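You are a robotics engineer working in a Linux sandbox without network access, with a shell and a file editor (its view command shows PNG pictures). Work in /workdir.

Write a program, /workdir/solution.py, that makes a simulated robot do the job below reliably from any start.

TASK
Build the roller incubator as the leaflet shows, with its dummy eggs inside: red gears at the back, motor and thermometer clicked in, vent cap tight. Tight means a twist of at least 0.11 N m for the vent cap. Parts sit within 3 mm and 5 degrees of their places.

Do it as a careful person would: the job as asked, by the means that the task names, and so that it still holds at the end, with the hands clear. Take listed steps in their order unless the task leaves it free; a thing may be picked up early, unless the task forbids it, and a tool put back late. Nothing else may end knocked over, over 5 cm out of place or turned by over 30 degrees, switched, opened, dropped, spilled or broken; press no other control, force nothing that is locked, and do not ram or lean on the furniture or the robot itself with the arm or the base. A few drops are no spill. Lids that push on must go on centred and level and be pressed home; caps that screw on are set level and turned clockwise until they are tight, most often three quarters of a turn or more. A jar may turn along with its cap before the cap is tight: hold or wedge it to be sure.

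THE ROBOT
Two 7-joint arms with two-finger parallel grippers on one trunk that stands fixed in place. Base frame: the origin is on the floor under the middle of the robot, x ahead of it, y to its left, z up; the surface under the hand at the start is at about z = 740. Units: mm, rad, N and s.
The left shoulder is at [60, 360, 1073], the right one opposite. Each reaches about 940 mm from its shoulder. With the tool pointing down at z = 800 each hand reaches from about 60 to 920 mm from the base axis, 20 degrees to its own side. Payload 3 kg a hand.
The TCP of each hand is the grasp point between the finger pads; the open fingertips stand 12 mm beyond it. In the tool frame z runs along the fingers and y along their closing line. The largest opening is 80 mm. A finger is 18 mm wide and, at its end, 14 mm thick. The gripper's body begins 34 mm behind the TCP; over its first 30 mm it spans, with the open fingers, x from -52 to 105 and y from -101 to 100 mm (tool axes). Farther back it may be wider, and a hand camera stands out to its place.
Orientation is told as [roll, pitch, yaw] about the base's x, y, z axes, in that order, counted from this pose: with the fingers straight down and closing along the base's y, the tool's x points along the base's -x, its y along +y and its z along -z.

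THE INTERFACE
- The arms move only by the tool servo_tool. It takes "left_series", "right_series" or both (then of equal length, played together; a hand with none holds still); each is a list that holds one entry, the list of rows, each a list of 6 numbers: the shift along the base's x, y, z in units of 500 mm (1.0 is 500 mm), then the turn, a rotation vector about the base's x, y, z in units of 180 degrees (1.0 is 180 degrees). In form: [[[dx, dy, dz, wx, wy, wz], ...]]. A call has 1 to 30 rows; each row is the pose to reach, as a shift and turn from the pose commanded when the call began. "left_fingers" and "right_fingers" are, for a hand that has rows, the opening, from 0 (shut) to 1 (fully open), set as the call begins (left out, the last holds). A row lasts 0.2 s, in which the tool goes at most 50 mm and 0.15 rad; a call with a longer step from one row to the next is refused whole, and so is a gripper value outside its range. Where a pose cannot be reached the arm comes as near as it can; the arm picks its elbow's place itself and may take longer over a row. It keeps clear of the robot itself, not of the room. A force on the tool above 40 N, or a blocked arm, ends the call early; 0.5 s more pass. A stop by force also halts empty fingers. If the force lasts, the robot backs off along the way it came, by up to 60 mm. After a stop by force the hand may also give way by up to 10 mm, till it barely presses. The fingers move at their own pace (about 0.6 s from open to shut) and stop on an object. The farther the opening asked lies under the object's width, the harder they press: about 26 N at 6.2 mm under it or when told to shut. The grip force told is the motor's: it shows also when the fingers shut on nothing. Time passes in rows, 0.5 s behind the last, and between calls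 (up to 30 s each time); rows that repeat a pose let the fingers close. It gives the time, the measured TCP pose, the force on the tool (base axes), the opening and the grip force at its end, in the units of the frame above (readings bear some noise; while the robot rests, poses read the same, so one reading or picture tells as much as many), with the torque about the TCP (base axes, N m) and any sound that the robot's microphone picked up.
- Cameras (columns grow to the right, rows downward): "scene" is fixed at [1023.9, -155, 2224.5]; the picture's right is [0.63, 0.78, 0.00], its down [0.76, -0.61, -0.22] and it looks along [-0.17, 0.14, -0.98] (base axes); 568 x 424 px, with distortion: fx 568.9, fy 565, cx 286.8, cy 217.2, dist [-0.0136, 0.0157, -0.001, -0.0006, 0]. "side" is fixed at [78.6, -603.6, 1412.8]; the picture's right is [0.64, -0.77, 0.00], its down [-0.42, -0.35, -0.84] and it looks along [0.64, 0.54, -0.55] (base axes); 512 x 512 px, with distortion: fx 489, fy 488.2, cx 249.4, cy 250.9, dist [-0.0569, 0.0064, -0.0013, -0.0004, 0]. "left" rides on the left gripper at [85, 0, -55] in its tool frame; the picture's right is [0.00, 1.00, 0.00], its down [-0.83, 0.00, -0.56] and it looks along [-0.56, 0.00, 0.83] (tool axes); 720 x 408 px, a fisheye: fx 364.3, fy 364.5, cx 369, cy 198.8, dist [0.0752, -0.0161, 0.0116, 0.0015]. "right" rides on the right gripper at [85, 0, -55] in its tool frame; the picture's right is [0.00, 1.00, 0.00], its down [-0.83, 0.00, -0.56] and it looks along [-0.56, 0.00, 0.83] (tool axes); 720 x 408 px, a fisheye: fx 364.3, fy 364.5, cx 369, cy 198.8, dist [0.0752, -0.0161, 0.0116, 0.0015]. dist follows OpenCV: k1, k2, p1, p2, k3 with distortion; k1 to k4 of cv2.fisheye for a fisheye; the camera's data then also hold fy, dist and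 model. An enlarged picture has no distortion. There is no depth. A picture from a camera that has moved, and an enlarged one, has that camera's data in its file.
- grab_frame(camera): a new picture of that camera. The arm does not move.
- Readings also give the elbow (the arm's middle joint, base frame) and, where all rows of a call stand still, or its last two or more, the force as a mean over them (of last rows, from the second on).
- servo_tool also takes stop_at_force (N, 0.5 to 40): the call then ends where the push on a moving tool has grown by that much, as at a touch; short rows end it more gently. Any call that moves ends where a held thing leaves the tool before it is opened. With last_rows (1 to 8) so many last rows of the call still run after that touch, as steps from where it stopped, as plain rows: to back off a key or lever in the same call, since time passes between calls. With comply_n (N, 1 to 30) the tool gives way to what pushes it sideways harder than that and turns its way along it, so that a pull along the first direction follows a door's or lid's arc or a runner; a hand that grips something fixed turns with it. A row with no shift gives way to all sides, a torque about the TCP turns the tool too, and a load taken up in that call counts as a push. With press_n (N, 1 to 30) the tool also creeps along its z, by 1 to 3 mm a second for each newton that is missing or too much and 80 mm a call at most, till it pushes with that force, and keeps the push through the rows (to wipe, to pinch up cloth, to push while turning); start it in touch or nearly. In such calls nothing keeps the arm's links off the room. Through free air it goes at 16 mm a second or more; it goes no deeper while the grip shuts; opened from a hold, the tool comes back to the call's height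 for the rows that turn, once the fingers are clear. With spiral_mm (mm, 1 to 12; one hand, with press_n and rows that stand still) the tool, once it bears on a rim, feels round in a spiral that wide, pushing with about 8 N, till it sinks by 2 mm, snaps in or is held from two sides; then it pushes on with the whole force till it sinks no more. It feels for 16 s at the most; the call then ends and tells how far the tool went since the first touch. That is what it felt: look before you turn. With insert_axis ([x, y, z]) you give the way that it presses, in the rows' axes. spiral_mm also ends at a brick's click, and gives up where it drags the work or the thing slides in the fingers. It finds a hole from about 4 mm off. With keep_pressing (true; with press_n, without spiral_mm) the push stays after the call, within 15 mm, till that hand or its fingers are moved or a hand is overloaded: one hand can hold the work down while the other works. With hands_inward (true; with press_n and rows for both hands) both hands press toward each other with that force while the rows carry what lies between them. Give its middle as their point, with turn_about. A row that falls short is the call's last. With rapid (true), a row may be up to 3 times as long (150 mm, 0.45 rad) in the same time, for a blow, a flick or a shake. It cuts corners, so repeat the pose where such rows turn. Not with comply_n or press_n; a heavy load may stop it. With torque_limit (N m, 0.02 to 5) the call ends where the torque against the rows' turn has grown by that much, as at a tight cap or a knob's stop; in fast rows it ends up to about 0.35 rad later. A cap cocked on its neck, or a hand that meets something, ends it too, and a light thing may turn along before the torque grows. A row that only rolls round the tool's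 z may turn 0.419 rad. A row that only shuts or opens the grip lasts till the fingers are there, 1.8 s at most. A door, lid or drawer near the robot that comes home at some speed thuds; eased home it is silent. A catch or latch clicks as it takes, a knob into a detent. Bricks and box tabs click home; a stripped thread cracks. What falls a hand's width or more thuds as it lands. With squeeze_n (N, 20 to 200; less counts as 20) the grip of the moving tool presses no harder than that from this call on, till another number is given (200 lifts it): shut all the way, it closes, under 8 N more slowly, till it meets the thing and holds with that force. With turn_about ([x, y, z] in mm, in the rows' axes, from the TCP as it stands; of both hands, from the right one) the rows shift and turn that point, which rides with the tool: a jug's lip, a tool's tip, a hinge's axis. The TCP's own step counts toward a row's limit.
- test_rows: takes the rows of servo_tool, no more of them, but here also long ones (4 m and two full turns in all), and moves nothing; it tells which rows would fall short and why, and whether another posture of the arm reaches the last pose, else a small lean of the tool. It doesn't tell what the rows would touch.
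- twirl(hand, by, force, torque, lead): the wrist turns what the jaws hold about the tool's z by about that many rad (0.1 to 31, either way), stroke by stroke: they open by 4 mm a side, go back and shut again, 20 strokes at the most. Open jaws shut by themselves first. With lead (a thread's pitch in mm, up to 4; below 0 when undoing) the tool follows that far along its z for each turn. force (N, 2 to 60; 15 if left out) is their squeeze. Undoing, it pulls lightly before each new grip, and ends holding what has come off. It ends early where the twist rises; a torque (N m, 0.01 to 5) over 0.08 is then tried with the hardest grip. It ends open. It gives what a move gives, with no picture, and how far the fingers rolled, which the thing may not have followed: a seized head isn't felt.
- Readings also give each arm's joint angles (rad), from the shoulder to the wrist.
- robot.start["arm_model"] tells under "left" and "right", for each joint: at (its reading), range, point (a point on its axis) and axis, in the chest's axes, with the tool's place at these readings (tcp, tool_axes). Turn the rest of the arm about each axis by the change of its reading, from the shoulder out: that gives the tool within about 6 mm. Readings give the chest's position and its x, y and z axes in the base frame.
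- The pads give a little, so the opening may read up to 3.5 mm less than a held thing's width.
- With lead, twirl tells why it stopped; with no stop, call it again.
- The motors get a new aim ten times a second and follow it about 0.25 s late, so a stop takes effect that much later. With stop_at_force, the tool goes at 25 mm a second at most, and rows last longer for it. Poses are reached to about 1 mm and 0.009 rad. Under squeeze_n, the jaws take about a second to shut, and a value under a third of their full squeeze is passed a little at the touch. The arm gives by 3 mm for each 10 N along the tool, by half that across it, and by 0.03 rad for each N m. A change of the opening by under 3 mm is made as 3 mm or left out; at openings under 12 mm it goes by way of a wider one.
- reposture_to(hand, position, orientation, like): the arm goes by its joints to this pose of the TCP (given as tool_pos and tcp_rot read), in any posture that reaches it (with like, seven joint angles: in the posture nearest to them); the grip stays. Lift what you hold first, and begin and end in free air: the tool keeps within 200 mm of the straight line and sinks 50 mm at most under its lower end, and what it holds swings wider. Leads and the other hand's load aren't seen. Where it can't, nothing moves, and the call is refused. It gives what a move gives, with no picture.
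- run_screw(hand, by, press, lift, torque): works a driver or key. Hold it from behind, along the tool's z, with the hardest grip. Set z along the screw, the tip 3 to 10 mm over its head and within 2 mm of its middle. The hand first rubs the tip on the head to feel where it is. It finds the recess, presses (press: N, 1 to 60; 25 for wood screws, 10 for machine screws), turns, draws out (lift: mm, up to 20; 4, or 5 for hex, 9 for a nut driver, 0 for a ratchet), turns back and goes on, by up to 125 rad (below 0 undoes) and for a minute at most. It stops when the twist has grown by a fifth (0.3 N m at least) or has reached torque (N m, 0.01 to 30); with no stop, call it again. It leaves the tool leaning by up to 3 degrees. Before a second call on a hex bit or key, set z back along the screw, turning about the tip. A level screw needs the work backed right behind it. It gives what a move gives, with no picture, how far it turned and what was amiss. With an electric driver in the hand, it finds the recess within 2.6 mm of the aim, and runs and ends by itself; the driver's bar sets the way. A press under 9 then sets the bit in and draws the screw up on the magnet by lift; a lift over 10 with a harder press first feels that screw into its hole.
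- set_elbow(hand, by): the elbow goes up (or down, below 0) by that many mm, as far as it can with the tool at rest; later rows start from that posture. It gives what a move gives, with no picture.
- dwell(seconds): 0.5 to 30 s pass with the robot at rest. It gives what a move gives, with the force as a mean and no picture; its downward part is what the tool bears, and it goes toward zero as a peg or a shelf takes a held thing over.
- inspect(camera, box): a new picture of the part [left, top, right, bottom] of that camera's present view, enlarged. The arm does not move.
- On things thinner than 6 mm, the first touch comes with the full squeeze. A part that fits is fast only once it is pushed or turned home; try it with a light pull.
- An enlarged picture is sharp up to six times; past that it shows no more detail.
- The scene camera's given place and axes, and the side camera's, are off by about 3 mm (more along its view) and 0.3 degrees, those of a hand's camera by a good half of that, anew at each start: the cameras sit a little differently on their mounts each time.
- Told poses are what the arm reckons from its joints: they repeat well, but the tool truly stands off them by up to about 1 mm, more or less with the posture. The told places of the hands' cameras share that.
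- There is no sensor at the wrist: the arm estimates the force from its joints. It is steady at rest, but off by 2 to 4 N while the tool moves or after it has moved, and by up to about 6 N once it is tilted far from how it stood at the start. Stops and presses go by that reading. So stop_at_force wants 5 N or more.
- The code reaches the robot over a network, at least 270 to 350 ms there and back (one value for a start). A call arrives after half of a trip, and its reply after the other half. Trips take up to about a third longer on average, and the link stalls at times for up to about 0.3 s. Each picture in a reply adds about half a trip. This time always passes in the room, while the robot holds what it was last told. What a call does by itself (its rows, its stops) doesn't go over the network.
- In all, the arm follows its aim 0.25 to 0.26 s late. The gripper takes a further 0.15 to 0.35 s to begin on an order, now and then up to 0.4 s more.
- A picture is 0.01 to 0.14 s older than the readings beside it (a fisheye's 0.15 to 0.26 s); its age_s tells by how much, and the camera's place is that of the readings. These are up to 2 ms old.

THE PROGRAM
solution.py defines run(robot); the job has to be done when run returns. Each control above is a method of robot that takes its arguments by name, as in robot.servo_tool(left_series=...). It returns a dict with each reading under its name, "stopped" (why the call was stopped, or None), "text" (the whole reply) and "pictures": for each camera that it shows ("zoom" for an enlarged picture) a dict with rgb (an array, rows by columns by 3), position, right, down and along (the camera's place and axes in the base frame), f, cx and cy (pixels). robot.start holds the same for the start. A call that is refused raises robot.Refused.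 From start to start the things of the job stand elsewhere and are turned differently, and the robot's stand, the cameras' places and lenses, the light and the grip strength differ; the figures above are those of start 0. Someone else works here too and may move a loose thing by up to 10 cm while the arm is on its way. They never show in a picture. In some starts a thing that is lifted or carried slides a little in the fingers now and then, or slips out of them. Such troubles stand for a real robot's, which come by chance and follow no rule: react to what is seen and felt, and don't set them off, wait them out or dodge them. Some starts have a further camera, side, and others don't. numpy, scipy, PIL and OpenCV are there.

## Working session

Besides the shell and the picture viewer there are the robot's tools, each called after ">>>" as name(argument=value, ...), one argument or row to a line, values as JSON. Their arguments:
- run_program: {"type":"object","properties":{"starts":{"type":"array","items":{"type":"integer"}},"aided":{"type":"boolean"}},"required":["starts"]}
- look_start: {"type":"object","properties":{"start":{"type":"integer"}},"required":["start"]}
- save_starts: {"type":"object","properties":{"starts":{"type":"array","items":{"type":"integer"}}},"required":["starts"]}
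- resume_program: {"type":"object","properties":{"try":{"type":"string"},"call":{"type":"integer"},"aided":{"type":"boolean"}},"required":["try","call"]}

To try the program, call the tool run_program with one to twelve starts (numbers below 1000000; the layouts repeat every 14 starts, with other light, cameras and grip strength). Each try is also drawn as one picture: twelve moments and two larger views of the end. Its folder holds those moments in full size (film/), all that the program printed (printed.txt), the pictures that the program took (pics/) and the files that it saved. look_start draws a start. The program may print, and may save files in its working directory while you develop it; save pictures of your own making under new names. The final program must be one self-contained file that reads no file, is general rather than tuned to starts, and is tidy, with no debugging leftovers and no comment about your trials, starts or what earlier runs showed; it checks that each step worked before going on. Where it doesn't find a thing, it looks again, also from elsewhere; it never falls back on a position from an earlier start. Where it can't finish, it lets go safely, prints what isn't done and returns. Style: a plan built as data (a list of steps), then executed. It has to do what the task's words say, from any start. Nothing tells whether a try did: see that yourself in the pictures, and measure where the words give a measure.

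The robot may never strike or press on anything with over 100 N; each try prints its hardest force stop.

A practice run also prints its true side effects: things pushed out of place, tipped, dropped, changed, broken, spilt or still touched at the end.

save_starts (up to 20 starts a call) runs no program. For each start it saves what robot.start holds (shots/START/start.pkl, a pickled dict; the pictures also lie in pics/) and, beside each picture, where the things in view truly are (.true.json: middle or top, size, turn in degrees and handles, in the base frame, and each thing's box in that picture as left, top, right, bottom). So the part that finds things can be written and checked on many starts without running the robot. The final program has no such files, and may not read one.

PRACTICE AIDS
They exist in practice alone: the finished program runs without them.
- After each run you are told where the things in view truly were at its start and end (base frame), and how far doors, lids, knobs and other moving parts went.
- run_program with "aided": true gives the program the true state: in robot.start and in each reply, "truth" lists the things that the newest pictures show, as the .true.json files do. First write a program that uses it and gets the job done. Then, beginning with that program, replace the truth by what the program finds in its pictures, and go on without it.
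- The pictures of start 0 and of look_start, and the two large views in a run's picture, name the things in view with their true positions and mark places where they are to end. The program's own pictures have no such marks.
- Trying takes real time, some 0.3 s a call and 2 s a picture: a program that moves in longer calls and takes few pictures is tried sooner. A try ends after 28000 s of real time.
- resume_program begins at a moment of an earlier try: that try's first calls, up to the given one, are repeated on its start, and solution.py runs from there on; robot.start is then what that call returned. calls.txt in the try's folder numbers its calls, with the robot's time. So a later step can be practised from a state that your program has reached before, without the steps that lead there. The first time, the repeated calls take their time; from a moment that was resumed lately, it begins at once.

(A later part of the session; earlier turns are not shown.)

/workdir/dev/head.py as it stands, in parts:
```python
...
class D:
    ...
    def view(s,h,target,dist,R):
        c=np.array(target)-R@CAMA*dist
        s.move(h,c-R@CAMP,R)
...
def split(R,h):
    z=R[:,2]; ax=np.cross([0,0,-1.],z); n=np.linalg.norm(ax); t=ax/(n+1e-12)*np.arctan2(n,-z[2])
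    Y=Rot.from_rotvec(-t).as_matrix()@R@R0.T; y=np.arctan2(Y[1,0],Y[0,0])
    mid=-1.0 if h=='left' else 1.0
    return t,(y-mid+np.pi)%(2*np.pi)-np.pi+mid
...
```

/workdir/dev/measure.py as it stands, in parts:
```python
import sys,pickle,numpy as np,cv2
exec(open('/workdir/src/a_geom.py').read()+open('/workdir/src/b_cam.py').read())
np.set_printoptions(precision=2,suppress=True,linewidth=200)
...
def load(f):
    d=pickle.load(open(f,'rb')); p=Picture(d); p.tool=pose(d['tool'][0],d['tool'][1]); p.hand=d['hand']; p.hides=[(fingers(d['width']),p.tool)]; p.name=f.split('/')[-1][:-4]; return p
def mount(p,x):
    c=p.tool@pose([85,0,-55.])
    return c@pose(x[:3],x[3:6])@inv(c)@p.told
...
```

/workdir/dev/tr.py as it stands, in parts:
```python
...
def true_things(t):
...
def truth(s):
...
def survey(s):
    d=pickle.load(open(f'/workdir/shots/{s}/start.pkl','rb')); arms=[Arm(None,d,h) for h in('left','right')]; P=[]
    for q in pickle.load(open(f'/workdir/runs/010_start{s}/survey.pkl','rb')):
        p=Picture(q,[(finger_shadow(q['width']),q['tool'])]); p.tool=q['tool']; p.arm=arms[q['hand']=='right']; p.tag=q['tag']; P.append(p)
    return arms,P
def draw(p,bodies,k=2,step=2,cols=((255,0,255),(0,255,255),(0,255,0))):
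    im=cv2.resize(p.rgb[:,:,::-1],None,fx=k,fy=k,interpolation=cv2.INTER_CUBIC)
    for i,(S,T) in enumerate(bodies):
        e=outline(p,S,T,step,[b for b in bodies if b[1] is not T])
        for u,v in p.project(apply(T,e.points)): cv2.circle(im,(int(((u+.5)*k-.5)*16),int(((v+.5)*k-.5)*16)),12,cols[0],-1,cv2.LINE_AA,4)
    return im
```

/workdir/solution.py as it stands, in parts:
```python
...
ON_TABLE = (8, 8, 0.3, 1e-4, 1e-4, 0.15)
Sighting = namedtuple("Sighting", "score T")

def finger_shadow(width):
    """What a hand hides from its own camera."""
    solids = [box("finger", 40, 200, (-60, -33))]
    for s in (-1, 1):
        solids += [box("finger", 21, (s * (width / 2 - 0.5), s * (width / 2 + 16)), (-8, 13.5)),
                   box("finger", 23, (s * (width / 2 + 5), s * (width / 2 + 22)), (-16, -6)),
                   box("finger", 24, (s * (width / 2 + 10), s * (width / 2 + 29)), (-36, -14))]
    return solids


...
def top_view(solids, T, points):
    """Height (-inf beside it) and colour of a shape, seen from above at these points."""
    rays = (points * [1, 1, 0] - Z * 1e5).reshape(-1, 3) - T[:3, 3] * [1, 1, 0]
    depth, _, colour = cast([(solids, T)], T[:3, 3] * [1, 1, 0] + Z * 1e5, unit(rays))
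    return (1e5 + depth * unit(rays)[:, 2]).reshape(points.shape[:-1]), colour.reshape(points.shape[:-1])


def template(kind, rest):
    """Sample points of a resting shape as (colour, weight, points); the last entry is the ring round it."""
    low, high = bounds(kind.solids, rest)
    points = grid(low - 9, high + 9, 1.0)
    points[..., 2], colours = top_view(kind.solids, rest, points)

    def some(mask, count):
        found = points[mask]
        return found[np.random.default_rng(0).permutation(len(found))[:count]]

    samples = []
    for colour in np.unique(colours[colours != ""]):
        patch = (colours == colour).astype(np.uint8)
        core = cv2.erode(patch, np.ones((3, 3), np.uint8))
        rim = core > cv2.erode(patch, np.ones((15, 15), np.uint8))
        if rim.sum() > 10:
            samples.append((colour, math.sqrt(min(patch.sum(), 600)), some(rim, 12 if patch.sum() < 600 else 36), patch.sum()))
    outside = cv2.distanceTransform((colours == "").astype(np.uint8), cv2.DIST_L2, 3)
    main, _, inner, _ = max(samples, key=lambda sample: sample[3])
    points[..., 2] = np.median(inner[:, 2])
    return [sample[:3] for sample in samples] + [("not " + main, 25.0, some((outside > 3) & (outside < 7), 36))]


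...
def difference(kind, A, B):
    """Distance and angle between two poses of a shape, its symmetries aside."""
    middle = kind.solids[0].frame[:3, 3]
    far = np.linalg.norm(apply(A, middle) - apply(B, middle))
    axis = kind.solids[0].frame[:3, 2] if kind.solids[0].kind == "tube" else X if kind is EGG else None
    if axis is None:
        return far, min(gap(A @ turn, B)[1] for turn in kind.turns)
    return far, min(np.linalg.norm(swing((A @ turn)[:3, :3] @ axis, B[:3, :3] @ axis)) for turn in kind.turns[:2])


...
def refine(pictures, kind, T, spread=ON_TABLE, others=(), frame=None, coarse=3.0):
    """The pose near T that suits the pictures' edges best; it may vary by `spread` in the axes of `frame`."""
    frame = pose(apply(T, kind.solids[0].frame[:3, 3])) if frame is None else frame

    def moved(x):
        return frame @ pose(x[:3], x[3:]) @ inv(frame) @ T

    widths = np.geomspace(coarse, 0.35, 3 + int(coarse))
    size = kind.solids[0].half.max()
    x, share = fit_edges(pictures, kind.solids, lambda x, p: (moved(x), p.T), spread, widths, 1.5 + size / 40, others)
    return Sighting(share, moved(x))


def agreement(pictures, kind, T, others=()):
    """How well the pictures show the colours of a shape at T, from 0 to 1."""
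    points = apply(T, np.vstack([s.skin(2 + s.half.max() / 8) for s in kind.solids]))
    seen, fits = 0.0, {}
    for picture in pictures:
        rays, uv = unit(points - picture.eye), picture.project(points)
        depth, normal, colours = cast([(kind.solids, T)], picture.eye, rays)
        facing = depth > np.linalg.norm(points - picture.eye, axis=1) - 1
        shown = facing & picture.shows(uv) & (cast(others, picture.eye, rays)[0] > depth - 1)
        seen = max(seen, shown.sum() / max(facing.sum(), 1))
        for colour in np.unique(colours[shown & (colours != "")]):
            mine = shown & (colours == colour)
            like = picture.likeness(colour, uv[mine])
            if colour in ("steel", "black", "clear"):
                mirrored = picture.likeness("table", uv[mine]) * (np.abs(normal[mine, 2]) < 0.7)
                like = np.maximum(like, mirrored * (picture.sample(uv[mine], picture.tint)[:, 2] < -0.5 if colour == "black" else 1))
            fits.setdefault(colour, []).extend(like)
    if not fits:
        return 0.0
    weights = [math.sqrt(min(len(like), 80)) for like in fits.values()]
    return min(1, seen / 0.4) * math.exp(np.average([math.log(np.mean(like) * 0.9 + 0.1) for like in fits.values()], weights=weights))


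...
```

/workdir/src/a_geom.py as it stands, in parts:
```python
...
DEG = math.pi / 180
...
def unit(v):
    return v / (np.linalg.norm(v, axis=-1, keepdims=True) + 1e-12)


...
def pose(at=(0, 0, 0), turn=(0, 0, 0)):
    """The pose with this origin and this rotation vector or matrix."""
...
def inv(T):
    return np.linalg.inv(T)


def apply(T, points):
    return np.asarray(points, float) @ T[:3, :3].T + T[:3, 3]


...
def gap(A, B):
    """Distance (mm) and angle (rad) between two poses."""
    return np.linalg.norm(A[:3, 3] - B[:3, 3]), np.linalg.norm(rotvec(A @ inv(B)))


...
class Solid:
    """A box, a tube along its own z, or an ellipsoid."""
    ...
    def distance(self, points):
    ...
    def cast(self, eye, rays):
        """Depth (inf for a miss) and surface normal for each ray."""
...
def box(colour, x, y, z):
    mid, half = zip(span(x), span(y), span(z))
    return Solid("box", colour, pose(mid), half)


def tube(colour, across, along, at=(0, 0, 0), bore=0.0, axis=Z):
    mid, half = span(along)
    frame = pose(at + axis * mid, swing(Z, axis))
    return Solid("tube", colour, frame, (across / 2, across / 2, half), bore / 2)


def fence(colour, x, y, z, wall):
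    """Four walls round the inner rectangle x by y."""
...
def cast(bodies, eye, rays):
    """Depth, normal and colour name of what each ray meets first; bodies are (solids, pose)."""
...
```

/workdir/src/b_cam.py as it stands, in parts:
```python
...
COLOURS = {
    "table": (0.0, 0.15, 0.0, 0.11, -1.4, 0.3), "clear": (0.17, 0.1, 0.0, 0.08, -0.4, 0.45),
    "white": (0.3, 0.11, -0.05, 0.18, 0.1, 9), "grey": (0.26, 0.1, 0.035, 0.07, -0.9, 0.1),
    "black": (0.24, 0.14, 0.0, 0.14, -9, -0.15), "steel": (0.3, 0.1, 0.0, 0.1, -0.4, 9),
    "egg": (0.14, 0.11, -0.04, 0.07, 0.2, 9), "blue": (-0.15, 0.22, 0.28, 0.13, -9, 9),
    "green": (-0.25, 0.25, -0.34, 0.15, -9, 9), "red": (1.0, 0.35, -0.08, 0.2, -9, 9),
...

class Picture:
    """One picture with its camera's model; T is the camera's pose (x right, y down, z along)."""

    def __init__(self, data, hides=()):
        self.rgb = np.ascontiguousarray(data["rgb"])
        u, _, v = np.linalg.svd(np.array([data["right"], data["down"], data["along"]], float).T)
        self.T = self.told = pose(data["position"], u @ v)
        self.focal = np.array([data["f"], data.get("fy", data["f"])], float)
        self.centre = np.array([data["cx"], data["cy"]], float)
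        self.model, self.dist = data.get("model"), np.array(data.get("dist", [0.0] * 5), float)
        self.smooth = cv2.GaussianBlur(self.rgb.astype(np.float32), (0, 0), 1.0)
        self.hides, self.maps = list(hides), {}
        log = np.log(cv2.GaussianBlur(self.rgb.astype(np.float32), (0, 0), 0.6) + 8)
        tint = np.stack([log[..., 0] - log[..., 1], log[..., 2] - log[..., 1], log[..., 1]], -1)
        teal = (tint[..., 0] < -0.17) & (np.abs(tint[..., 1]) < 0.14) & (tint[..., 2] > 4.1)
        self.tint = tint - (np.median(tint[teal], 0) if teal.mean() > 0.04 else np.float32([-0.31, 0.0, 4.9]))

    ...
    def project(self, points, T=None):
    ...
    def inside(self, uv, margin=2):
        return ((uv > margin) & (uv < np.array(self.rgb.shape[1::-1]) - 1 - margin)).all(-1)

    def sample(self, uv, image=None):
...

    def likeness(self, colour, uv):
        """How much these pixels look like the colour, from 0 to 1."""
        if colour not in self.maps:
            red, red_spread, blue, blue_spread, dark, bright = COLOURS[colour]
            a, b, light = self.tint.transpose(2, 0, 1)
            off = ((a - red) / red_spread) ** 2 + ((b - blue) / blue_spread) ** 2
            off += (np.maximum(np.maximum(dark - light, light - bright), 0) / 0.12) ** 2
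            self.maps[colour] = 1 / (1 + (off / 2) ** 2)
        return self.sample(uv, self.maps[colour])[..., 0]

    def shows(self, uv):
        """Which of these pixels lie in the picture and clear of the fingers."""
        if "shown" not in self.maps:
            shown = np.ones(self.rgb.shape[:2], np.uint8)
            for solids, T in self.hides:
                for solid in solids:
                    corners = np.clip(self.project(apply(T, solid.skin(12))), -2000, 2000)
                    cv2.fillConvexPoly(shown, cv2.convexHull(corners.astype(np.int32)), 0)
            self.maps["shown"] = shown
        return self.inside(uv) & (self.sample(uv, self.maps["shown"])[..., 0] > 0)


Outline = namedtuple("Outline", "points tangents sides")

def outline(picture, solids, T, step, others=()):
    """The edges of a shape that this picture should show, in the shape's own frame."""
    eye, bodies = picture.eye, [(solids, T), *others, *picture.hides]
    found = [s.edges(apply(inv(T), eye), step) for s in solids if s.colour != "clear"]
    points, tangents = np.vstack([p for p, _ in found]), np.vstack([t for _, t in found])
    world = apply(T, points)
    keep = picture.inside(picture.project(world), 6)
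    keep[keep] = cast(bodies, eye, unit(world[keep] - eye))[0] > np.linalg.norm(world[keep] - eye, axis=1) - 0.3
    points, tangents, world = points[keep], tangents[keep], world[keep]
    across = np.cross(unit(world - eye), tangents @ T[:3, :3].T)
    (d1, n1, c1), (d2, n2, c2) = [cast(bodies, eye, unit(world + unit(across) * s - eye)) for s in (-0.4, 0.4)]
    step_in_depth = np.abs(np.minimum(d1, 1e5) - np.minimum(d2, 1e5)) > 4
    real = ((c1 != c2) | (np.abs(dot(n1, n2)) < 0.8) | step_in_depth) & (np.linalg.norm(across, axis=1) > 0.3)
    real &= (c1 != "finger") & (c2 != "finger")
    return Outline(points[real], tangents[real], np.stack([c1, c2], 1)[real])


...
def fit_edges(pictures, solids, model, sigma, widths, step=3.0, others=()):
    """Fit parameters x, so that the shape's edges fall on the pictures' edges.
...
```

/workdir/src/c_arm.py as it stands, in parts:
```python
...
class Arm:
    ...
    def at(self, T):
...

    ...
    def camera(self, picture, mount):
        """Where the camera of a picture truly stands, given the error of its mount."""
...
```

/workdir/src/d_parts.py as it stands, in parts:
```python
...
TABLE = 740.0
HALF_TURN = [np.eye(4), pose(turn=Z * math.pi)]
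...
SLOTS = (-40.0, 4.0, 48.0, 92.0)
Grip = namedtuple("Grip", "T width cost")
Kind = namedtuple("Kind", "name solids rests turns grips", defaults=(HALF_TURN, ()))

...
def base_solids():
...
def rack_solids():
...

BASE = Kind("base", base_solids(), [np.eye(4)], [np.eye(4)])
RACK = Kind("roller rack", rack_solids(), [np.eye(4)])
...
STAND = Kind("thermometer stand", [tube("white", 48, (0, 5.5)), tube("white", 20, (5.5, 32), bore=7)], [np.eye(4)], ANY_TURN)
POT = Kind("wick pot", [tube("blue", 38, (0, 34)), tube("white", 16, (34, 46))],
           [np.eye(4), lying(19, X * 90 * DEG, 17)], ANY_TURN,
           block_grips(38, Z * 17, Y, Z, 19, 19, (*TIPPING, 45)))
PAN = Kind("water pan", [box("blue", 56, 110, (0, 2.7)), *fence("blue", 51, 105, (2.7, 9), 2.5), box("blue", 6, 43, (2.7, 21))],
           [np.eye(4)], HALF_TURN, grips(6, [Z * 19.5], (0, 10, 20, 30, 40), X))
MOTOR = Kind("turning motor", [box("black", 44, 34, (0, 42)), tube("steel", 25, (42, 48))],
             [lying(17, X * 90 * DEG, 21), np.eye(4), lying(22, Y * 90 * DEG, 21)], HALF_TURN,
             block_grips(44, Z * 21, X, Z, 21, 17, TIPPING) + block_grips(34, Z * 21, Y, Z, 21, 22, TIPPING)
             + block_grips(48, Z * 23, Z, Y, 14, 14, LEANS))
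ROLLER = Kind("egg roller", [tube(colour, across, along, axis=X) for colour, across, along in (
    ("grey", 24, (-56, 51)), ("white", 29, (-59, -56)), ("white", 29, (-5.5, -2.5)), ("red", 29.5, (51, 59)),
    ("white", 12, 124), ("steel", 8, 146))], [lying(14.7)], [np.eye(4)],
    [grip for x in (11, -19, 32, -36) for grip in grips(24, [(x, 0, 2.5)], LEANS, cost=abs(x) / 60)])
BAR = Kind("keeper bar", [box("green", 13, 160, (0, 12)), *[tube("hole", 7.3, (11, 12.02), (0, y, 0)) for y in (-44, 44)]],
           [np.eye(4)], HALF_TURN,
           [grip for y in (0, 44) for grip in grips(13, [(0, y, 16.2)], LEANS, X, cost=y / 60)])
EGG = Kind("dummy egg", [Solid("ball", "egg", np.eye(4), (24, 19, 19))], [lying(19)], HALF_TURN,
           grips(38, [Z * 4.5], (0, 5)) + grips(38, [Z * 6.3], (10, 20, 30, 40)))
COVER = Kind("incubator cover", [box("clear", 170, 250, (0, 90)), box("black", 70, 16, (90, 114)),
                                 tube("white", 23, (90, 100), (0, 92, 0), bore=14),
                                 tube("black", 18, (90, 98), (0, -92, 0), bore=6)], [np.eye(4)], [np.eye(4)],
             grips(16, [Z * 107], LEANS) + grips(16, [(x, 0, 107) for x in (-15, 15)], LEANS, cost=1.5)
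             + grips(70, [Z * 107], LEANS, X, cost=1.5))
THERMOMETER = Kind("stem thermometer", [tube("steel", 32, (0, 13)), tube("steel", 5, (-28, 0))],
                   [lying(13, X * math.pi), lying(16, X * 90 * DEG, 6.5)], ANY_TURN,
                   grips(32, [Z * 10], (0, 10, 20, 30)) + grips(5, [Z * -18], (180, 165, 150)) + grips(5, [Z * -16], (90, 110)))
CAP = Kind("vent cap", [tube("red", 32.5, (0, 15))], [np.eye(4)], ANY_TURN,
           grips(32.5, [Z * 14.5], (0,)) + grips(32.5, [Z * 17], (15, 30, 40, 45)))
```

View /tmp/o0.png

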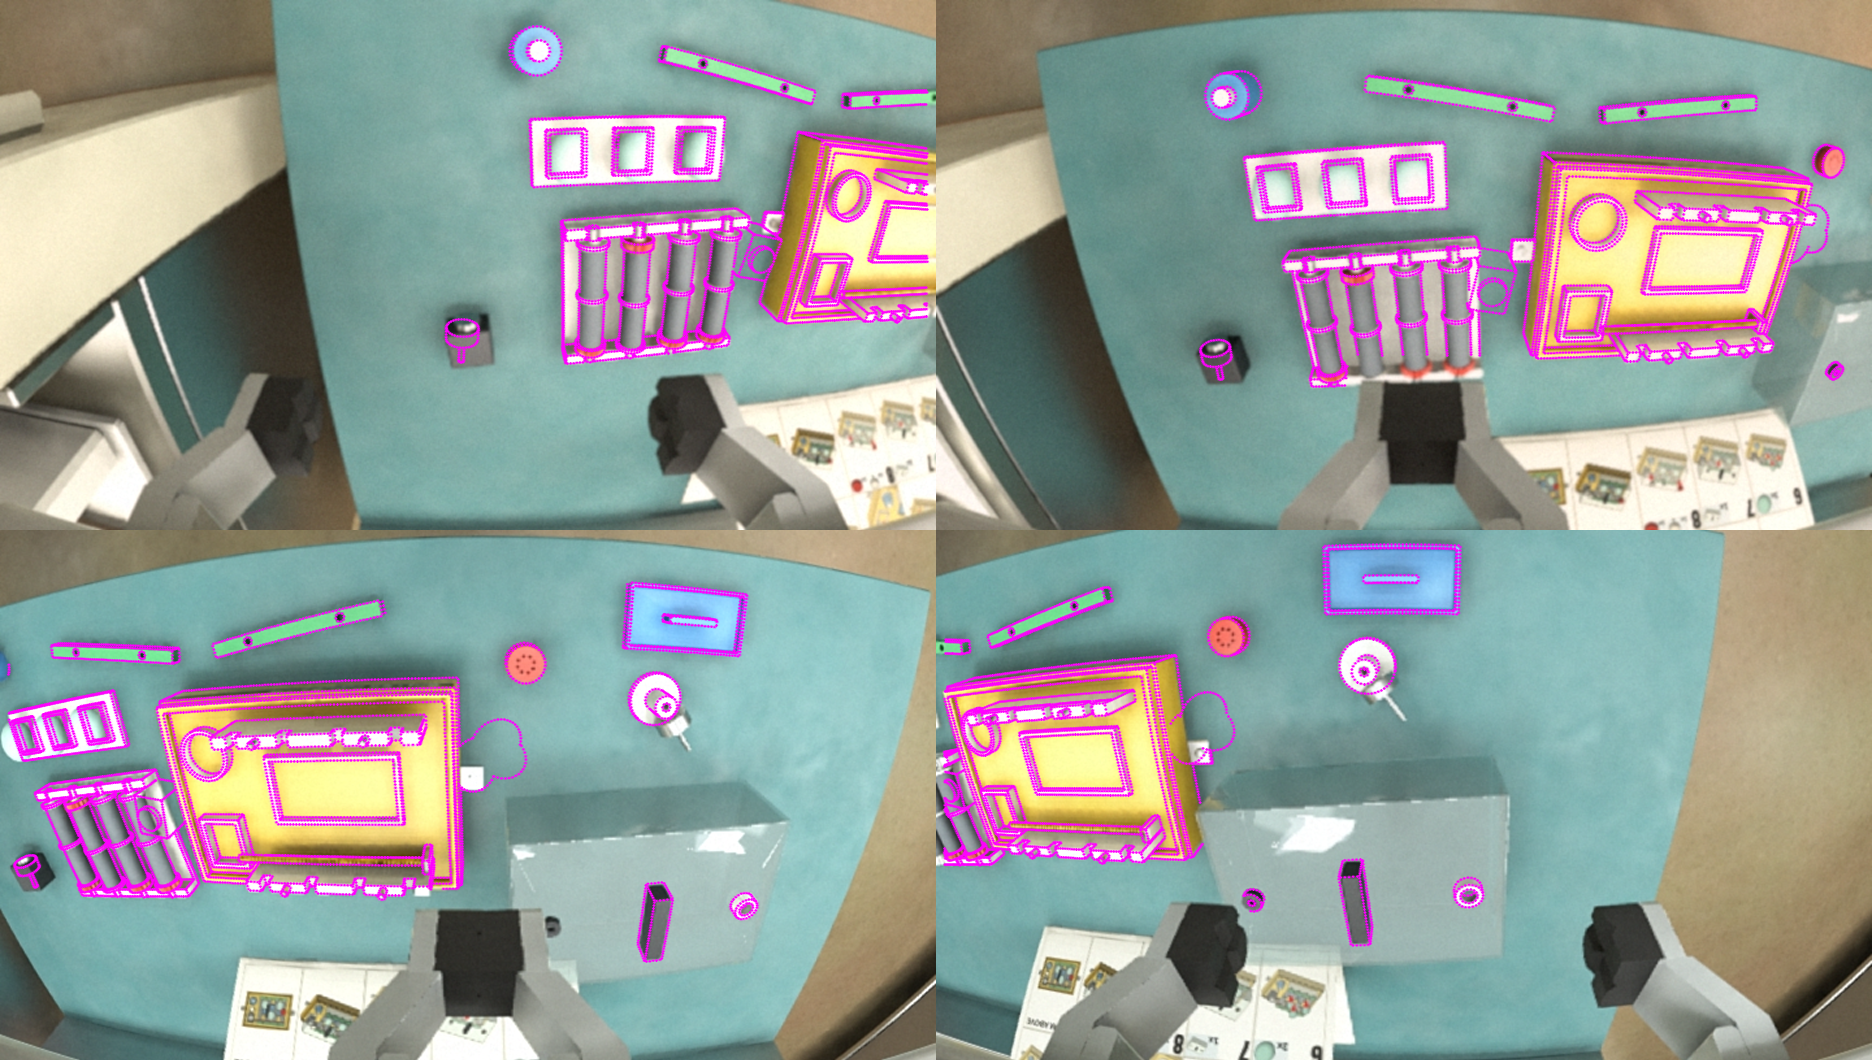

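```bash
cd /workdir; python3 - <<'E'
s=open('src/b_cam.py').read()
a=s.index('    def likeness(self, colour, uv):'); b=s.index('    def shows(self, uv):')
s=s[:a]+s[b:]
s=s.replace('''class Picture:
''','''def likeness(colour, tint):
    """How much these tints look like the colour, from 0 to 1."""
    red, red_spread, blue, blue_spread, dark, bright = COLOURS[colour]
    off = ((tint[..., 0] - red) / red_spread) ** 2 + ((tint[..., 1] - blue) / blue_spread) ** 2
    off += (np.maximum(np.maximum(dark - tint[..., 2], tint[..., 2] - bright), 0) / 0.12) ** 2
    return 1 / (1 + (off / 2) ** 2)


class Picture:
''')
s=s.replace('''        self.hides, self.maps = list(hides), {}
''','''        self.hides, self.clear = list(hides), np.ones(self.rgb.shape[:2], np.uint8)
        for solids, T in hides:
            for solid in solids:
                corners = np.clip(self.project(apply(T, solid.skin(12))), -2000, 2000)
                cv2.fillConvexPoly(self.clear, cv2.convexHull(corners.astype(np.int32)), 0)
''')
a=s.index('        if "shown" not in self.maps:'); b=s.index('Outline = ')
s=s[:a]+'''        return self.inside(uv) & (self.sample(uv, self.clear)[..., 0] > 0)


'''+s[b:]
s=s.replace('"egg": (0.14, 0.11, -0.04, 0.07, 0.2, 9)','"egg": (0.18, 0.14, -0.03, 0.07, 0.15, 9)')
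s=s.replace('"steel": (0.3, 0.1, 0.0, 0.1, -0.4, 9)','"steel": (0.3, 0.11, 0.0, 0.1, -9, 9)')
s=s.replace('"black": (0.24, 0.14, 0.0, 0.14, -9, -0.15)','"black": (0.26, 0.13, 0.0, 0.14, -9, -0.15)')
s=s.replace('''for s in solids if s.colour != "clear"]
    points''','''for s in solids if s.colour not in ("clear", "hidden")]
    points''').replace('"finger"','"hidden"')
open('src/b_cam.py','w').write(s)

s=open('src/d_parts.py').read()
s=s.replace('''Kind = namedtuple("Kind", "name solids rests turns grips", defaults=(HALF_TURN, ()))''','''Kind = namedtuple("Kind", "name solids rests turns grips seats", defaults=(HALF_TURN, (), ()))''')
a=s.index('BASE = Kind('); b=s.index('POT = Kind(')
s=s[:a]+s[b:]+'''BASE = Kind("base", base_solids(), [np.eye(4)], [np.eye(4)], seats=[(ROLLER, pose((0, y, 78))) for y in SLOTS])
RACK = Kind("roller rack", rack_solids(), [np.eye(4)], seats=[(ROLLER, pose((0, y, 24))) for y in (-66, -22, 22, 66)])
CRADLE = Kind("egg cradle", [box("white", 60, 180, (0, 6)),
                             *[w for y in (-60, 0, 60) for w in fence("white", 36, (y - 14.5, y + 14.5), (6, 12), 3)]],
              [np.eye(4)], seats=[(EGG, pose((0, y, 25.5))) for y in (-60, 0, 60)])
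STAND = Kind("thermometer stand", [tube("white", 48, (0, 5.5)), tube("white", 20, (5.5, 32), bore=7)], [np.eye(4)],
             ANY_TURN, seats=[(THERMOMETER, pose(Z * 32))])
'''
open('src/d_parts.py','w').write(s)
E
cat > src/e_see.py <<'E'


# ---------------------------------------------------------------- finding things in pictures

ON_TABLE = (8, 8, 0.02, 1e-4, 1e-4, 0.15)
ANYHOW = (3, 3, 2, 0.03, 0.03, 0.1)
CELL = 2.0

Sighting = namedtuple("Sighting", "score T")


def finger_shadow(width):
    """What a hand hides from its own camera."""
    solids = [box("hidden", 40, 200, (-60, -33))]
    for s in (-1, 1):
        solids += [box("hidden", 21, (s * (width / 2 - 0.5), s * (width / 2 + 16)), (-8, 13.5)),
                   box("hidden", 23, (s * (width / 2 + 5), s * (width / 2 + 22)), (-16, -6)),
                   box("hidden", 24, (s * (width / 2 + 10), s * (width / 2 + 29)), (-36, -14))]
    return solids


def skin(kind, step):
    return np.vstack([s.skin(step + s.half.max() / 12) for s in kind.solids])


def middle(kind, T):
    return apply(T, kind.solids[0].frame[:3, 3])


def grid(low, high, cell, z=0.0):
    x, y = np.meshgrid(np.arange(low[0], high[0], cell), np.arange(low[1], high[1], cell), indexing="ij")
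    return np.stack([x, y, np.full(x.shape, float(z))], -1)


def top_view(solids, T, points):
    """Height (-inf beside it) and colour of a shape, seen from above at these points."""
    eye = T[:3, 3] * [1, 1, 0] + Z * 1e5
    rays = unit(points.reshape(-1, 3) * [1, 1, 0] - eye)
    depth, _, colour = cast([(solids, T)], eye, rays)
    return (eye[2] + depth * rays[:, 2]).reshape(points.shape[:-1]), colour.reshape(points.shape[:-1])


def template(kind, rest):
    """Sample points of a resting shape as (colour, weight, points); the last entry is the ring round it."""
    corners = apply(rest, skin(kind, 10))
    points = grid(corners.min(0) - 9, corners.max(0) + 9, 1.0)
    points[..., 2], colours = top_view(kind.solids, rest, points)

    def some(mask, count):
        found = points[mask]
        return found[np.random.default_rng(0).permutation(len(found))[:count]]

    samples = []
    for colour in sorted(set(colours.ravel()) & set(COLOURS), key=lambda c: -np.sum(colours == c)):
        patch = (colours == colour).astype(np.uint8)
        rim = cv2.erode(patch, np.ones((3, 3), np.uint8)) > cv2.erode(patch, np.ones((17, 17), np.uint8))
        if rim.sum() > 10:
            samples.append((colour, math.sqrt(min(patch.sum(), 600)), some(rim, 12 if patch.sum() < 600 else 36)))
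    outside = cv2.distanceTransform((colours == "").astype(np.uint8), cv2.DIST_L2, 3)
    points[..., 2] = np.median(samples[0][2][:, 2])
    return samples + [("round " + samples[0][0], 25.0, some((outside > 3) & (outside < 7), 36))]


class Overhead:
    """The colours of a stretch of the table at any height, each spot from the picture that sees it best."""

    def __init__(self, pictures, low, high):
        self.pictures, self.floor = pictures, grid(low, high, CELL, TABLE)
        self.tints, self.layers = {}, {}

    def tint(self, z):
        if z not in self.tints:
            points = self.floor + Z * z
            tint, nearest = np.full(points.shape, np.nan, np.float32), np.full(points.shape[:2], np.inf)
            for picture in self.pictures:
                far = np.linalg.norm((points - picture.eye) * [1, 1, 0.5], axis=-1)
                uv = picture.project(points)
                better = (far < nearest) & picture.shows(uv)
                tint[better], nearest[better] = picture.sample(uv, picture.tint)[better], far[better]
            self.tints[z] = tint
        return self.tints[z]

    def layer(self, colour, z):
        z = 6 * round(z / 6)
        if (colour, z) not in self.layers:
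            like = likeness(colour.split()[-1], self.tint(z))
            if colour.startswith("round"):
                like = (1 - like) * (0.6 + 0.4 * likeness("table", self.tint(z)))
                like = np.fmax(like, self.layer(colour, 0)) if z > 0 else like
            self.layers[colour, z] = np.nan_to_num(like, nan=0.4)
        return self.layers[colour, z]

    def candidates(self, kind, rest):
        """Rough poses at which the colours suit a shape that rests like this."""
        samples = template(kind, rest)
        radius = max(np.hypot(*points[:, :2].T).max() for _, _, points in samples)
        pad, (nx, ny) = int(radius / CELL) + 2, self.floor.shape[:2]
        layers = {(colour, z): np.pad(self.layer(colour, z), pad, constant_values=0.4)
                  for colour, _, points in samples for z in np.unique(6 * np.round(points[:, 2] / 6))}
        upright = abs(rest[2, 2]) > 0.99
        sweep = 2 * math.pi / (len(kind.turns) if upright else 1)
        found = []
        for yaw in np.arange(0, sweep, sweep if sweep < 1 else np.clip(5 / radius, 4 * DEG, 10 * DEG)):
            score = 0
            for colour, weight, points in samples:
                cells = np.round(apply(pose(turn=Z * yaw), points) / CELL).astype(int) + pad
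                total = sum(layers[colour, 6 * round(z / 6)][i:i + nx, j:j + ny] for (i, j, _), z in zip(cells, points[:, 2]))
                score = score + np.log(total / len(points) + 0.1) * np.float32(weight / sum(s[1] for s in samples))
            peaks = (score > math.log(0.55)) & (score == cv2.dilate(score, np.ones((15, 15), np.uint8)))
            found += [Sighting(math.exp(score[i, j]), pose(self.floor[i, j], Z * yaw) @ rest) for i, j in np.argwhere(peaks)[:200]]
        return found


def difference(kind, A, B):
    """Distance and angle between two poses of a shape, its symmetries aside."""
    far = np.linalg.norm(middle(kind, A) - middle(kind, B))
    if kind.turns is ANY_TURN or kind in (EGG, ROLLER):
        axis = Z if kind.turns is ANY_TURN else X
        return far, math.acos(min(1, max((A @ turn)[:3, :3] @ axis @ B[:3, :3] @ axis for turn in kind.turns[:2])))
    return far, min(gap(A @ turn, B)[1] for turn in kind.turns)


def distinct(kind, found, count, allowed=lambda T: True):
    """The best few sightings that differ from one another."""
    kept = []
    for sighting in sorted(found, key=lambda s: -s.score):
        if all(np.any(np.greater(difference(kind, sighting.T, s.T), (12, 0.6))) for s in kept) and allowed(sighting.T):
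            kept.append(sighting)
        if len(kept) == count:
            break
    return kept


def overlaps(kind, T, others):
    """Whether a shape at T would stick in one of the others."""
    points = apply(T, kind.solids[0].skin(12)) * 0.8 + middle(kind, T) * 0.2
    return any(solid.distance(apply(inv(at), points)).min() < -2 for solids, at in others
               if np.linalg.norm(at[:3, 3] - T[:3, 3]) < 300 for solid in solids if solid.colour != "clear")


def refine(pictures, kind, T, spread=ON_TABLE, others=(), frame=None, coarse=3.0):
    """The pose near T that suits the pictures' edges best; it may vary by `spread` in the axes of `frame`."""
    frame = pose(middle(kind, T)) if frame is None else frame

    def moved(x):
        return frame @ pose(x[:3], x[3:]) @ inv(frame) @ T

    widths = np.geomspace(coarse, 0.35, 3 + int(coarse))
    step = 1.5 + kind.solids[0].half.max() / 40
    x, share = fit_edges(pictures, kind.solids, lambda x, p: (moved(x), p.T), spread, widths, step, others)
    return Sighting(math.sqrt(share * agreement(pictures, kind, moved(x), others)), moved(x))


def agreement(pictures, kind, T, others=()):
    """How well the pictures show the colours of a shape at T, from 0 to 1."""
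    points, seen, fits = apply(T, skin(kind, 2)), 0.0, {}
    for picture in pictures:
        rays, uv = unit(points - picture.eye), picture.project(points)
        depth, normal, colours = cast([(kind.solids, T)], picture.eye, rays)
        facing = depth > np.linalg.norm(points - picture.eye, axis=1) - 1
        shown = facing & picture.shows(uv) & (cast(others, picture.eye, rays)[0] > depth - 1)
        seen = max(seen, shown.sum() / max(facing.sum(), 1))
        for colour in sorted(set(colours[shown]) & set(COLOURS)):
            mine = shown & (colours == colour)
            tint = picture.sample(uv[mine], picture.tint)
            like = likeness(colour, tint)
            if colour in ("steel", "black", "clear"):
                mirroring = (np.abs(normal[mine, 2]) < 0.7) & (tint[:, 2] < (-0.5 if colour == "black" else 1))
                like = np.maximum(like, likeness("table", tint) * mirroring)
            fits.setdefault(colour, []).extend(like)
    if not fits:
        return 0.0
    means, weights = zip(*[(np.mean(like) * 0.9 + 0.1, math.sqrt(min(len(like), 80))) for like in fits.values()])
    return min(1, seen / 0.35) * math.exp(np.average(np.log(means), weights=weights))


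def best_views(pictures, kind, T, count=3):
    """The nearest few pictures that show a shape at T."""
    points = apply(T, skin(kind, 12))
    return sorted(pictures, key=lambda p: np.linalg.norm(p.eye - T[:3, 3]) / (p.shows(p.project(points)).mean() + 0.01))[:count]


def sightings(view, kind, others=(), rests=None, count=6, spread=ON_TABLE):
    """Where a shape may be in an overhead view, the likeliest first."""
    rough = [s for rest in rests or kind.rests for s in view.candidates(kind, rest)]
    found = [refine(best_views(view.pictures, kind, T), kind, T, spread, others)
             for _, T in distinct(kind, rough, count, lambda T: not overlaps(kind, T, others))]
    return distinct(kind, found, count)


def loaded(kind):
    """A holder whose seats may or may not be taken."""
    return kind._replace(solids=kind.solids + [Solid(s.kind, "hidden", seat @ s.frame, s.half + 2)
                                               for part, seat in kind.seats if part is not THERMOMETER for s in part.solids[:1]])


def calibrate(arms, pictures, base):
    """Fit the base's pose together with how each hand's camera sits on its mount."""
    def model(x, picture):
        k = 3 + 6 * arms.index(picture.arm)
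        return base @ pose((x[0], x[1], 0), Z * x[2]), picture.arm.camera(picture, x[k:k + 6])

    spread = [5, 5, 0.05] + [0.4, 0.4, 0.4, 0.0008, 0.0008, 0.0008] * 2
    x, share = fit_edges(pictures, BASE.solids, model, spread, (4, 3, 2, 1.4, 1, 0.7, 0.5, 0.4), 5.0)
    arms[0].mount, arms[1].mount = x[3:9], x[9:]
    for picture in pictures:
        picture.T = model(x, picture)[1]
    return Sighting(share, model(x, pictures[0])[0])
E
python3 - <<'E'
s=open('/workdir/src/d_parts.py').read()
s=s.replace('''Kind = namedtuple("Kind", "name solids rests turns grips seats", defaults=(HALF_TURN, (), ()))''','''

class Kind:
    """A sort of thing: its shape, the ways it rests on the table, the turns that leave it alike, where it
    can be gripped, and the seats that it offers to other things."""

    def __init__(self, name, solids, rests=(np.eye(4),), turns=HALF_TURN, grips=(), seats=()):
        self.name, self.solids, self.rests, self.turns, self.grips, self.seats = name, solids, rests, turns, grips, seats''')
open('/workdir/src/d_parts.py','w').write(s)
s=open('/workdir/src/e_see.py').read()
a=s.index('    return kind._replace('); b=s.index('def calibrate')
s=s[:a]+'''    load = [Solid(s.kind, "hidden", seat @ s.frame, s.half + 2) for part, seat in kind.seats for s in part.solids[:1]]
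    return Kind(kind.name, kind.solids + load, kind.rests, kind.turns)


'''+s[b:]
open('/workdir/src/e_see.py','w').write(s)
E
cat > /tmp/t3.py <<'E'
exec(open('/workdir/dev/tr.py').read())
cal=pickle.load(open('/workdir/dev/cal.pkl','rb'))
for s in map(int,[a for a in sys.argv[1:] if a.isdigit()]):
    arms,P=survey(s)
    for a,m in zip(arms,cal[s][1]): a.mount=m
    for p in P: p.T=p.arm.camera(p,p.arm.mount)
    th=true_things(truth(s)); known=[(BASE.solids,cal[s][0])]; V=Overhead(P,(520,-620),(1080,660)); at={}; line=''
    for kind,n in[(COVER,1),(PAN,1),(POT,1),(CAP,1),(BAR,2),(RACK,1),(ROLLER,4),(CRADLE,1),(EGG,3),(MOTOR,1),(STAND,1),(THERMOMETER,1)]:
        t=time.time()
        if kind in(ROLLER,EGG):
            H=RACK if kind is ROLLER else CRADLE
            S=[refine(best_views(P,kind,at[H]@T),kind,at[H]@T@R,(1,1,.02,1e-4,1e-4,.02),known,coarse=1.5) for _,T in H.seats for R in HALF_TURN]
            S=distinct(kind,S,8)
        else: S=sightings(V,loaded(kind) if kind in(RACK,CRADLE) else kind,known)
        txt=''
        for i,x in enumerate(S[:n+1]):
            e=[difference(kind,x.T,T) for k,T in th if k is kind]; e=min(e) if e else(-1,0)
            txt+=f' {x.score:.2f}'+(f'({x.T[0,3]:.0f},{x.T[1,3]:.0f})' if not 0<=e[0]<40 else f'e{e[0]:.1f},{e[1]/DEG:.0f}')+(' #' if i==n-1 else '')
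        known+=[(kind.solids,x.T) for x in S[:n]]
        if S: at[kind]=S[0].T
        line+=f'\n  {kind.name[-6:]:7s}{time.time()-t:.1f}s'*(kind in(COVER,BAR,ROLLER,EGG,STAND))+f' || {kind.name[-4:]}'*(kind not in(COVER,BAR,ROLLER,EGG,STAND))+txt
    print(s,line)
    cv2.imwrite(f'/tmp/o{s}.png',np.vstack([np.hstack([draw(P[i],known,1.3,3) for i in r]) for r in((2,3),(1,0))]))
E
export OMP_NUM_THREADS=1 OPENBLAS_NUM_THREADS=1; time (python3 /tmp/t3.py 0 4 2 8 > /tmp/a.txt & python3 /tmp/t3.py 1 5 9 11 > /tmp/b.txt; wait); cat /tmp/a.txt /tmp/b.txt
```

```text
0 
   cover 2.7s 0.77e0.5,0 # 0.56e0.7,177 ||  pan 0.77e0.5,0 # 0.53e28.2,0 ||  pot 0.75e0.9,0 # 0.37(628,341) ||  cap 0.82e0.7,0 # 0.41(775,-264)
  er bar 0.8s 0.86e0.4,0 0.85e0.5,0 # 0.64e39.2,0 || rack 0.66(830,-229) # 0.48(737,-263)
  roller 0.9s 0.75e4.6,180 0.71e1.1,0 0.70e1.3,1 0.70e0.6,1 # 0.53e0.4,180 || adle 0.79(695,-266) # 0.58(694,-242)
  my egg 0.4s 0.70e0.7,1 0.69e0.6,1 0.66e1.0,1 # || otor 0.70e2.3,180 # 0.64e10.3,177
   stand 0.8s 0.79e0.3,0 # 0.48(1029,-90) || eter 0.40(991,173) # 0.40(982,183)
4 
   cover 2.3s 0.80e0.5,0 # 0.57e3.6,179 ||  pan 0.79e0.8,0 # 0.55e23.4,0 ||  pot 0.76e0.8,0 # 0.35e31.6,90 ||  cap 0.85e1.3,0 # 0.43(796,-259)
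  er bar 0.8s 0.84e0.7,0 0.81e0.6,0 # 0.67e33.4,0 || rack 0.70(848,-230) # 0.50(844,-183)
  roller 0.8s 0.74e0.5,0 0.74e4.8,180 0.74e0.5,1 0.71e0.9,0 # 0.54e0.2,180 || adle 0.79(676,-258) # 0.59(669,-237)
  my egg 0.4s 0.76e0.7,0 0.74e0.7,1 0.73e1.3,0 # || otor 0.80e0.7,0 # 0.68e1.4,90
   stand 0.8s 0.80(683,323) # 0.51(1019,-176) || eter 0.45(974,-167) # 0.44(969,-150)
2 
   cover 2.2s 0.75e1.7,0 # 0.46(858,381) ||  pan 0.80e0.6,1 # 0.56e33.4,1 ||  pot 0.79e0.6,0 # 0.34e20.8,90 ||  cap 0.83e0.4,0 # 0.44(913,-201)
  er bar 0.7s 0.85e0.4,0 0.83e0.5,0 # 0.69e33.7,0 || rack 0.64(849,-221) # 0.48(1051,-2)
  roller 0.9s 0.74e4.3,179 0.72e0.4,0 0.71e0.4,0 0.70e0.8,0 # 0.53e0.4,180 || adle 0.79(700,-189) # 0.59(1008,187)
  my egg 0.4s 0.73e1.0,0 0.73e1.2,1 0.72e0.9,0 # || otor 0.68e1.4,180 # 0.57e15.0,178
   stand 0.7s 0.82(683,322) # 0.70(699,-255) || eter 0.86e0.9,0 # 0.60e9.7,90
8 
   cover 2.3s 0.73e0.9,0 # 0.39(778,-112) ||  pan 0.75e1.1,0 # 0.57e33.8,1 ||  pot 0.75e0.8,0 # 0.36e25.2,90 ||  cap 0.80e0.8,0 # 0.42(785,-167)
  er bar 0.7s 0.84e0.5,0 0.82e0.3,0 # 0.70e21.2,0 || rack 0.72(839,-155) # 0.57(708,-149)
  roller 0.9s 0.76e4.6,179 0.74e0.9,0 0.73e0.5,0 0.73e1.2,0 # 0.56e0.9,180 || adle 0.76(666,-151) # 0.62(802,-151)
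  my egg 0.4s 0.71e0.9,1 0.70e0.8,0 0.69e0.8,1 # || otor 0.72e1.5,88 # 0.59e4.9,90
   stand 0.7s 0.81e0.4,0 # 0.58(777,-214) || eter 0.86e0.8,0 # 0.46(675,-57)
1 
   cover 2.5s 0.75e1.3,0 # 0.53e12.6,8 ||  pan 0.78e0.8,0 # 0.56e26.7,0 ||  pot 0.75e1.0,0 # 0.39e17.9,90 ||  cap 0.82e1.4,0 # 0.41(901,-148)
  er bar 0.8s 0.87e0.7,0 0.81e1.2,0 # 0.71e33.9,0 || rack 0.53(1073,-16) # 0.51(736,-212)
  roller 0.8s 0.35(1071,-78) 0.35(1077,1) 0.33(1063,-79) 0.32(1077,-38) # 0.31(1080,7) || adle 0.76(694,-213) # 0.61(1035,44)
  my egg 0.4s 0.68e0.9,1 0.68e0.9,0 0.67e1.2,0 # || otor 0.67e1.2,93 # 0.61e6.1,120
   stand 0.8s 0.78e1.2,0 # 0.71(689,-279) || eter 0.44(1027,260) # 0.44(1009,292)
5 
   cover 2.3s 0.74e0.6,1 # 0.46(931,425) ||  pan 0.78e0.5,1 # 0.60e22.1,0 ||  pot 0.79e1.0,0 # 0.35e23.9,90 ||  cap 0.83e0.6,0 # 0.42(905,-220)
  er bar 0.7s 0.84e0.6,0 0.83e0.1,0 # 0.67e33.1,0 || rack 0.53(745,-231) # 0.44(745,-267)
  roller 0.8s 0.34(744,-163) 0.34(745,-163) 0.33(742,-255) 0.32(742,-209) # 0.30(744,-209) || adle 0.63(706,-230) # 0.57(1026,141)
  my egg 0.6s 0.80e0.5,3 0.79e0.5,2 0.78e0.7,2 # || otor 0.80e0.9,0 # 0.65e6.8,90
   stand 0.8s 0.82e0.1,0 # 0.56(782,-305) || eter 0.85e0.2,0 # 0.58e11.4,90
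9 
   cover 2.3s 0.82e0.2,0 # 0.59e0.6,179 ||  pan 0.80e0.5,0 # 0.54e32.1,0 ||  pot 0.80e0.6,0 # 0.40e8.0,90 ||  cap 0.86e0.7,0 # 0.43(917,-251)
  er bar 0.7s 0.87e0.2,0 0.81e0.3,0 # 0.69e33.5,1 || rack 0.68(852,-292) # 0.55(746,-267)
  roller 0.8s 0.77e4.4,180 0.73e0.2,1 0.72e0.5,1 0.71e0.3,0 # 0.50e4.4,0 || adle 0.80(703,-280) # 0.61(703,-228)
  my egg 0.4s 0.77e1.2,1 0.76e0.5,0 0.75e0.6,0 # || otor 0.83e0.9,1 # 0.71e0.9,179
   stand 0.7s 0.83e0.4,0 # 0.68(697,-346) || eter 0.85e0.6,0 # 0.47(992,-256)
11 
   cover 2.2s 0.77e0.6,0 # 0.57e0.9,178 ||  pan 0.80e0.5,1 # 0.42e38.3,89 ||  pot 0.78e1.0,0 # 0.49e3.3,90 ||  cap 0.82e0.6,0 # 0.42(907,-252)
  er bar 0.7s 0.84e0.6,0 0.82e0.2,0 # 0.66e39.1,0 || rack 0.72(837,-288) # 0.51(836,-244)
  roller 0.8s 0.76e4.5,179 0.73e1.3,0 0.72e1.3,0 0.70e1.2,0 # 0.53e1.0,180 || adle 0.80(668,-276) # 0.60(681,-231)
  my egg 0.4s 0.78e0.9,0 0.74e1.5,1 0.74e1.2,0 # || otor 0.80e1.1,0 # 0.64e4.9,90
   stand 0.8s 0.82e0.3,0 # 0.48(1023,-251) || eter 0.85e0.9,0 # 0.56e9.6,90
real	1m3.365s
user	2m3.204s
sys	0m0.722s
```

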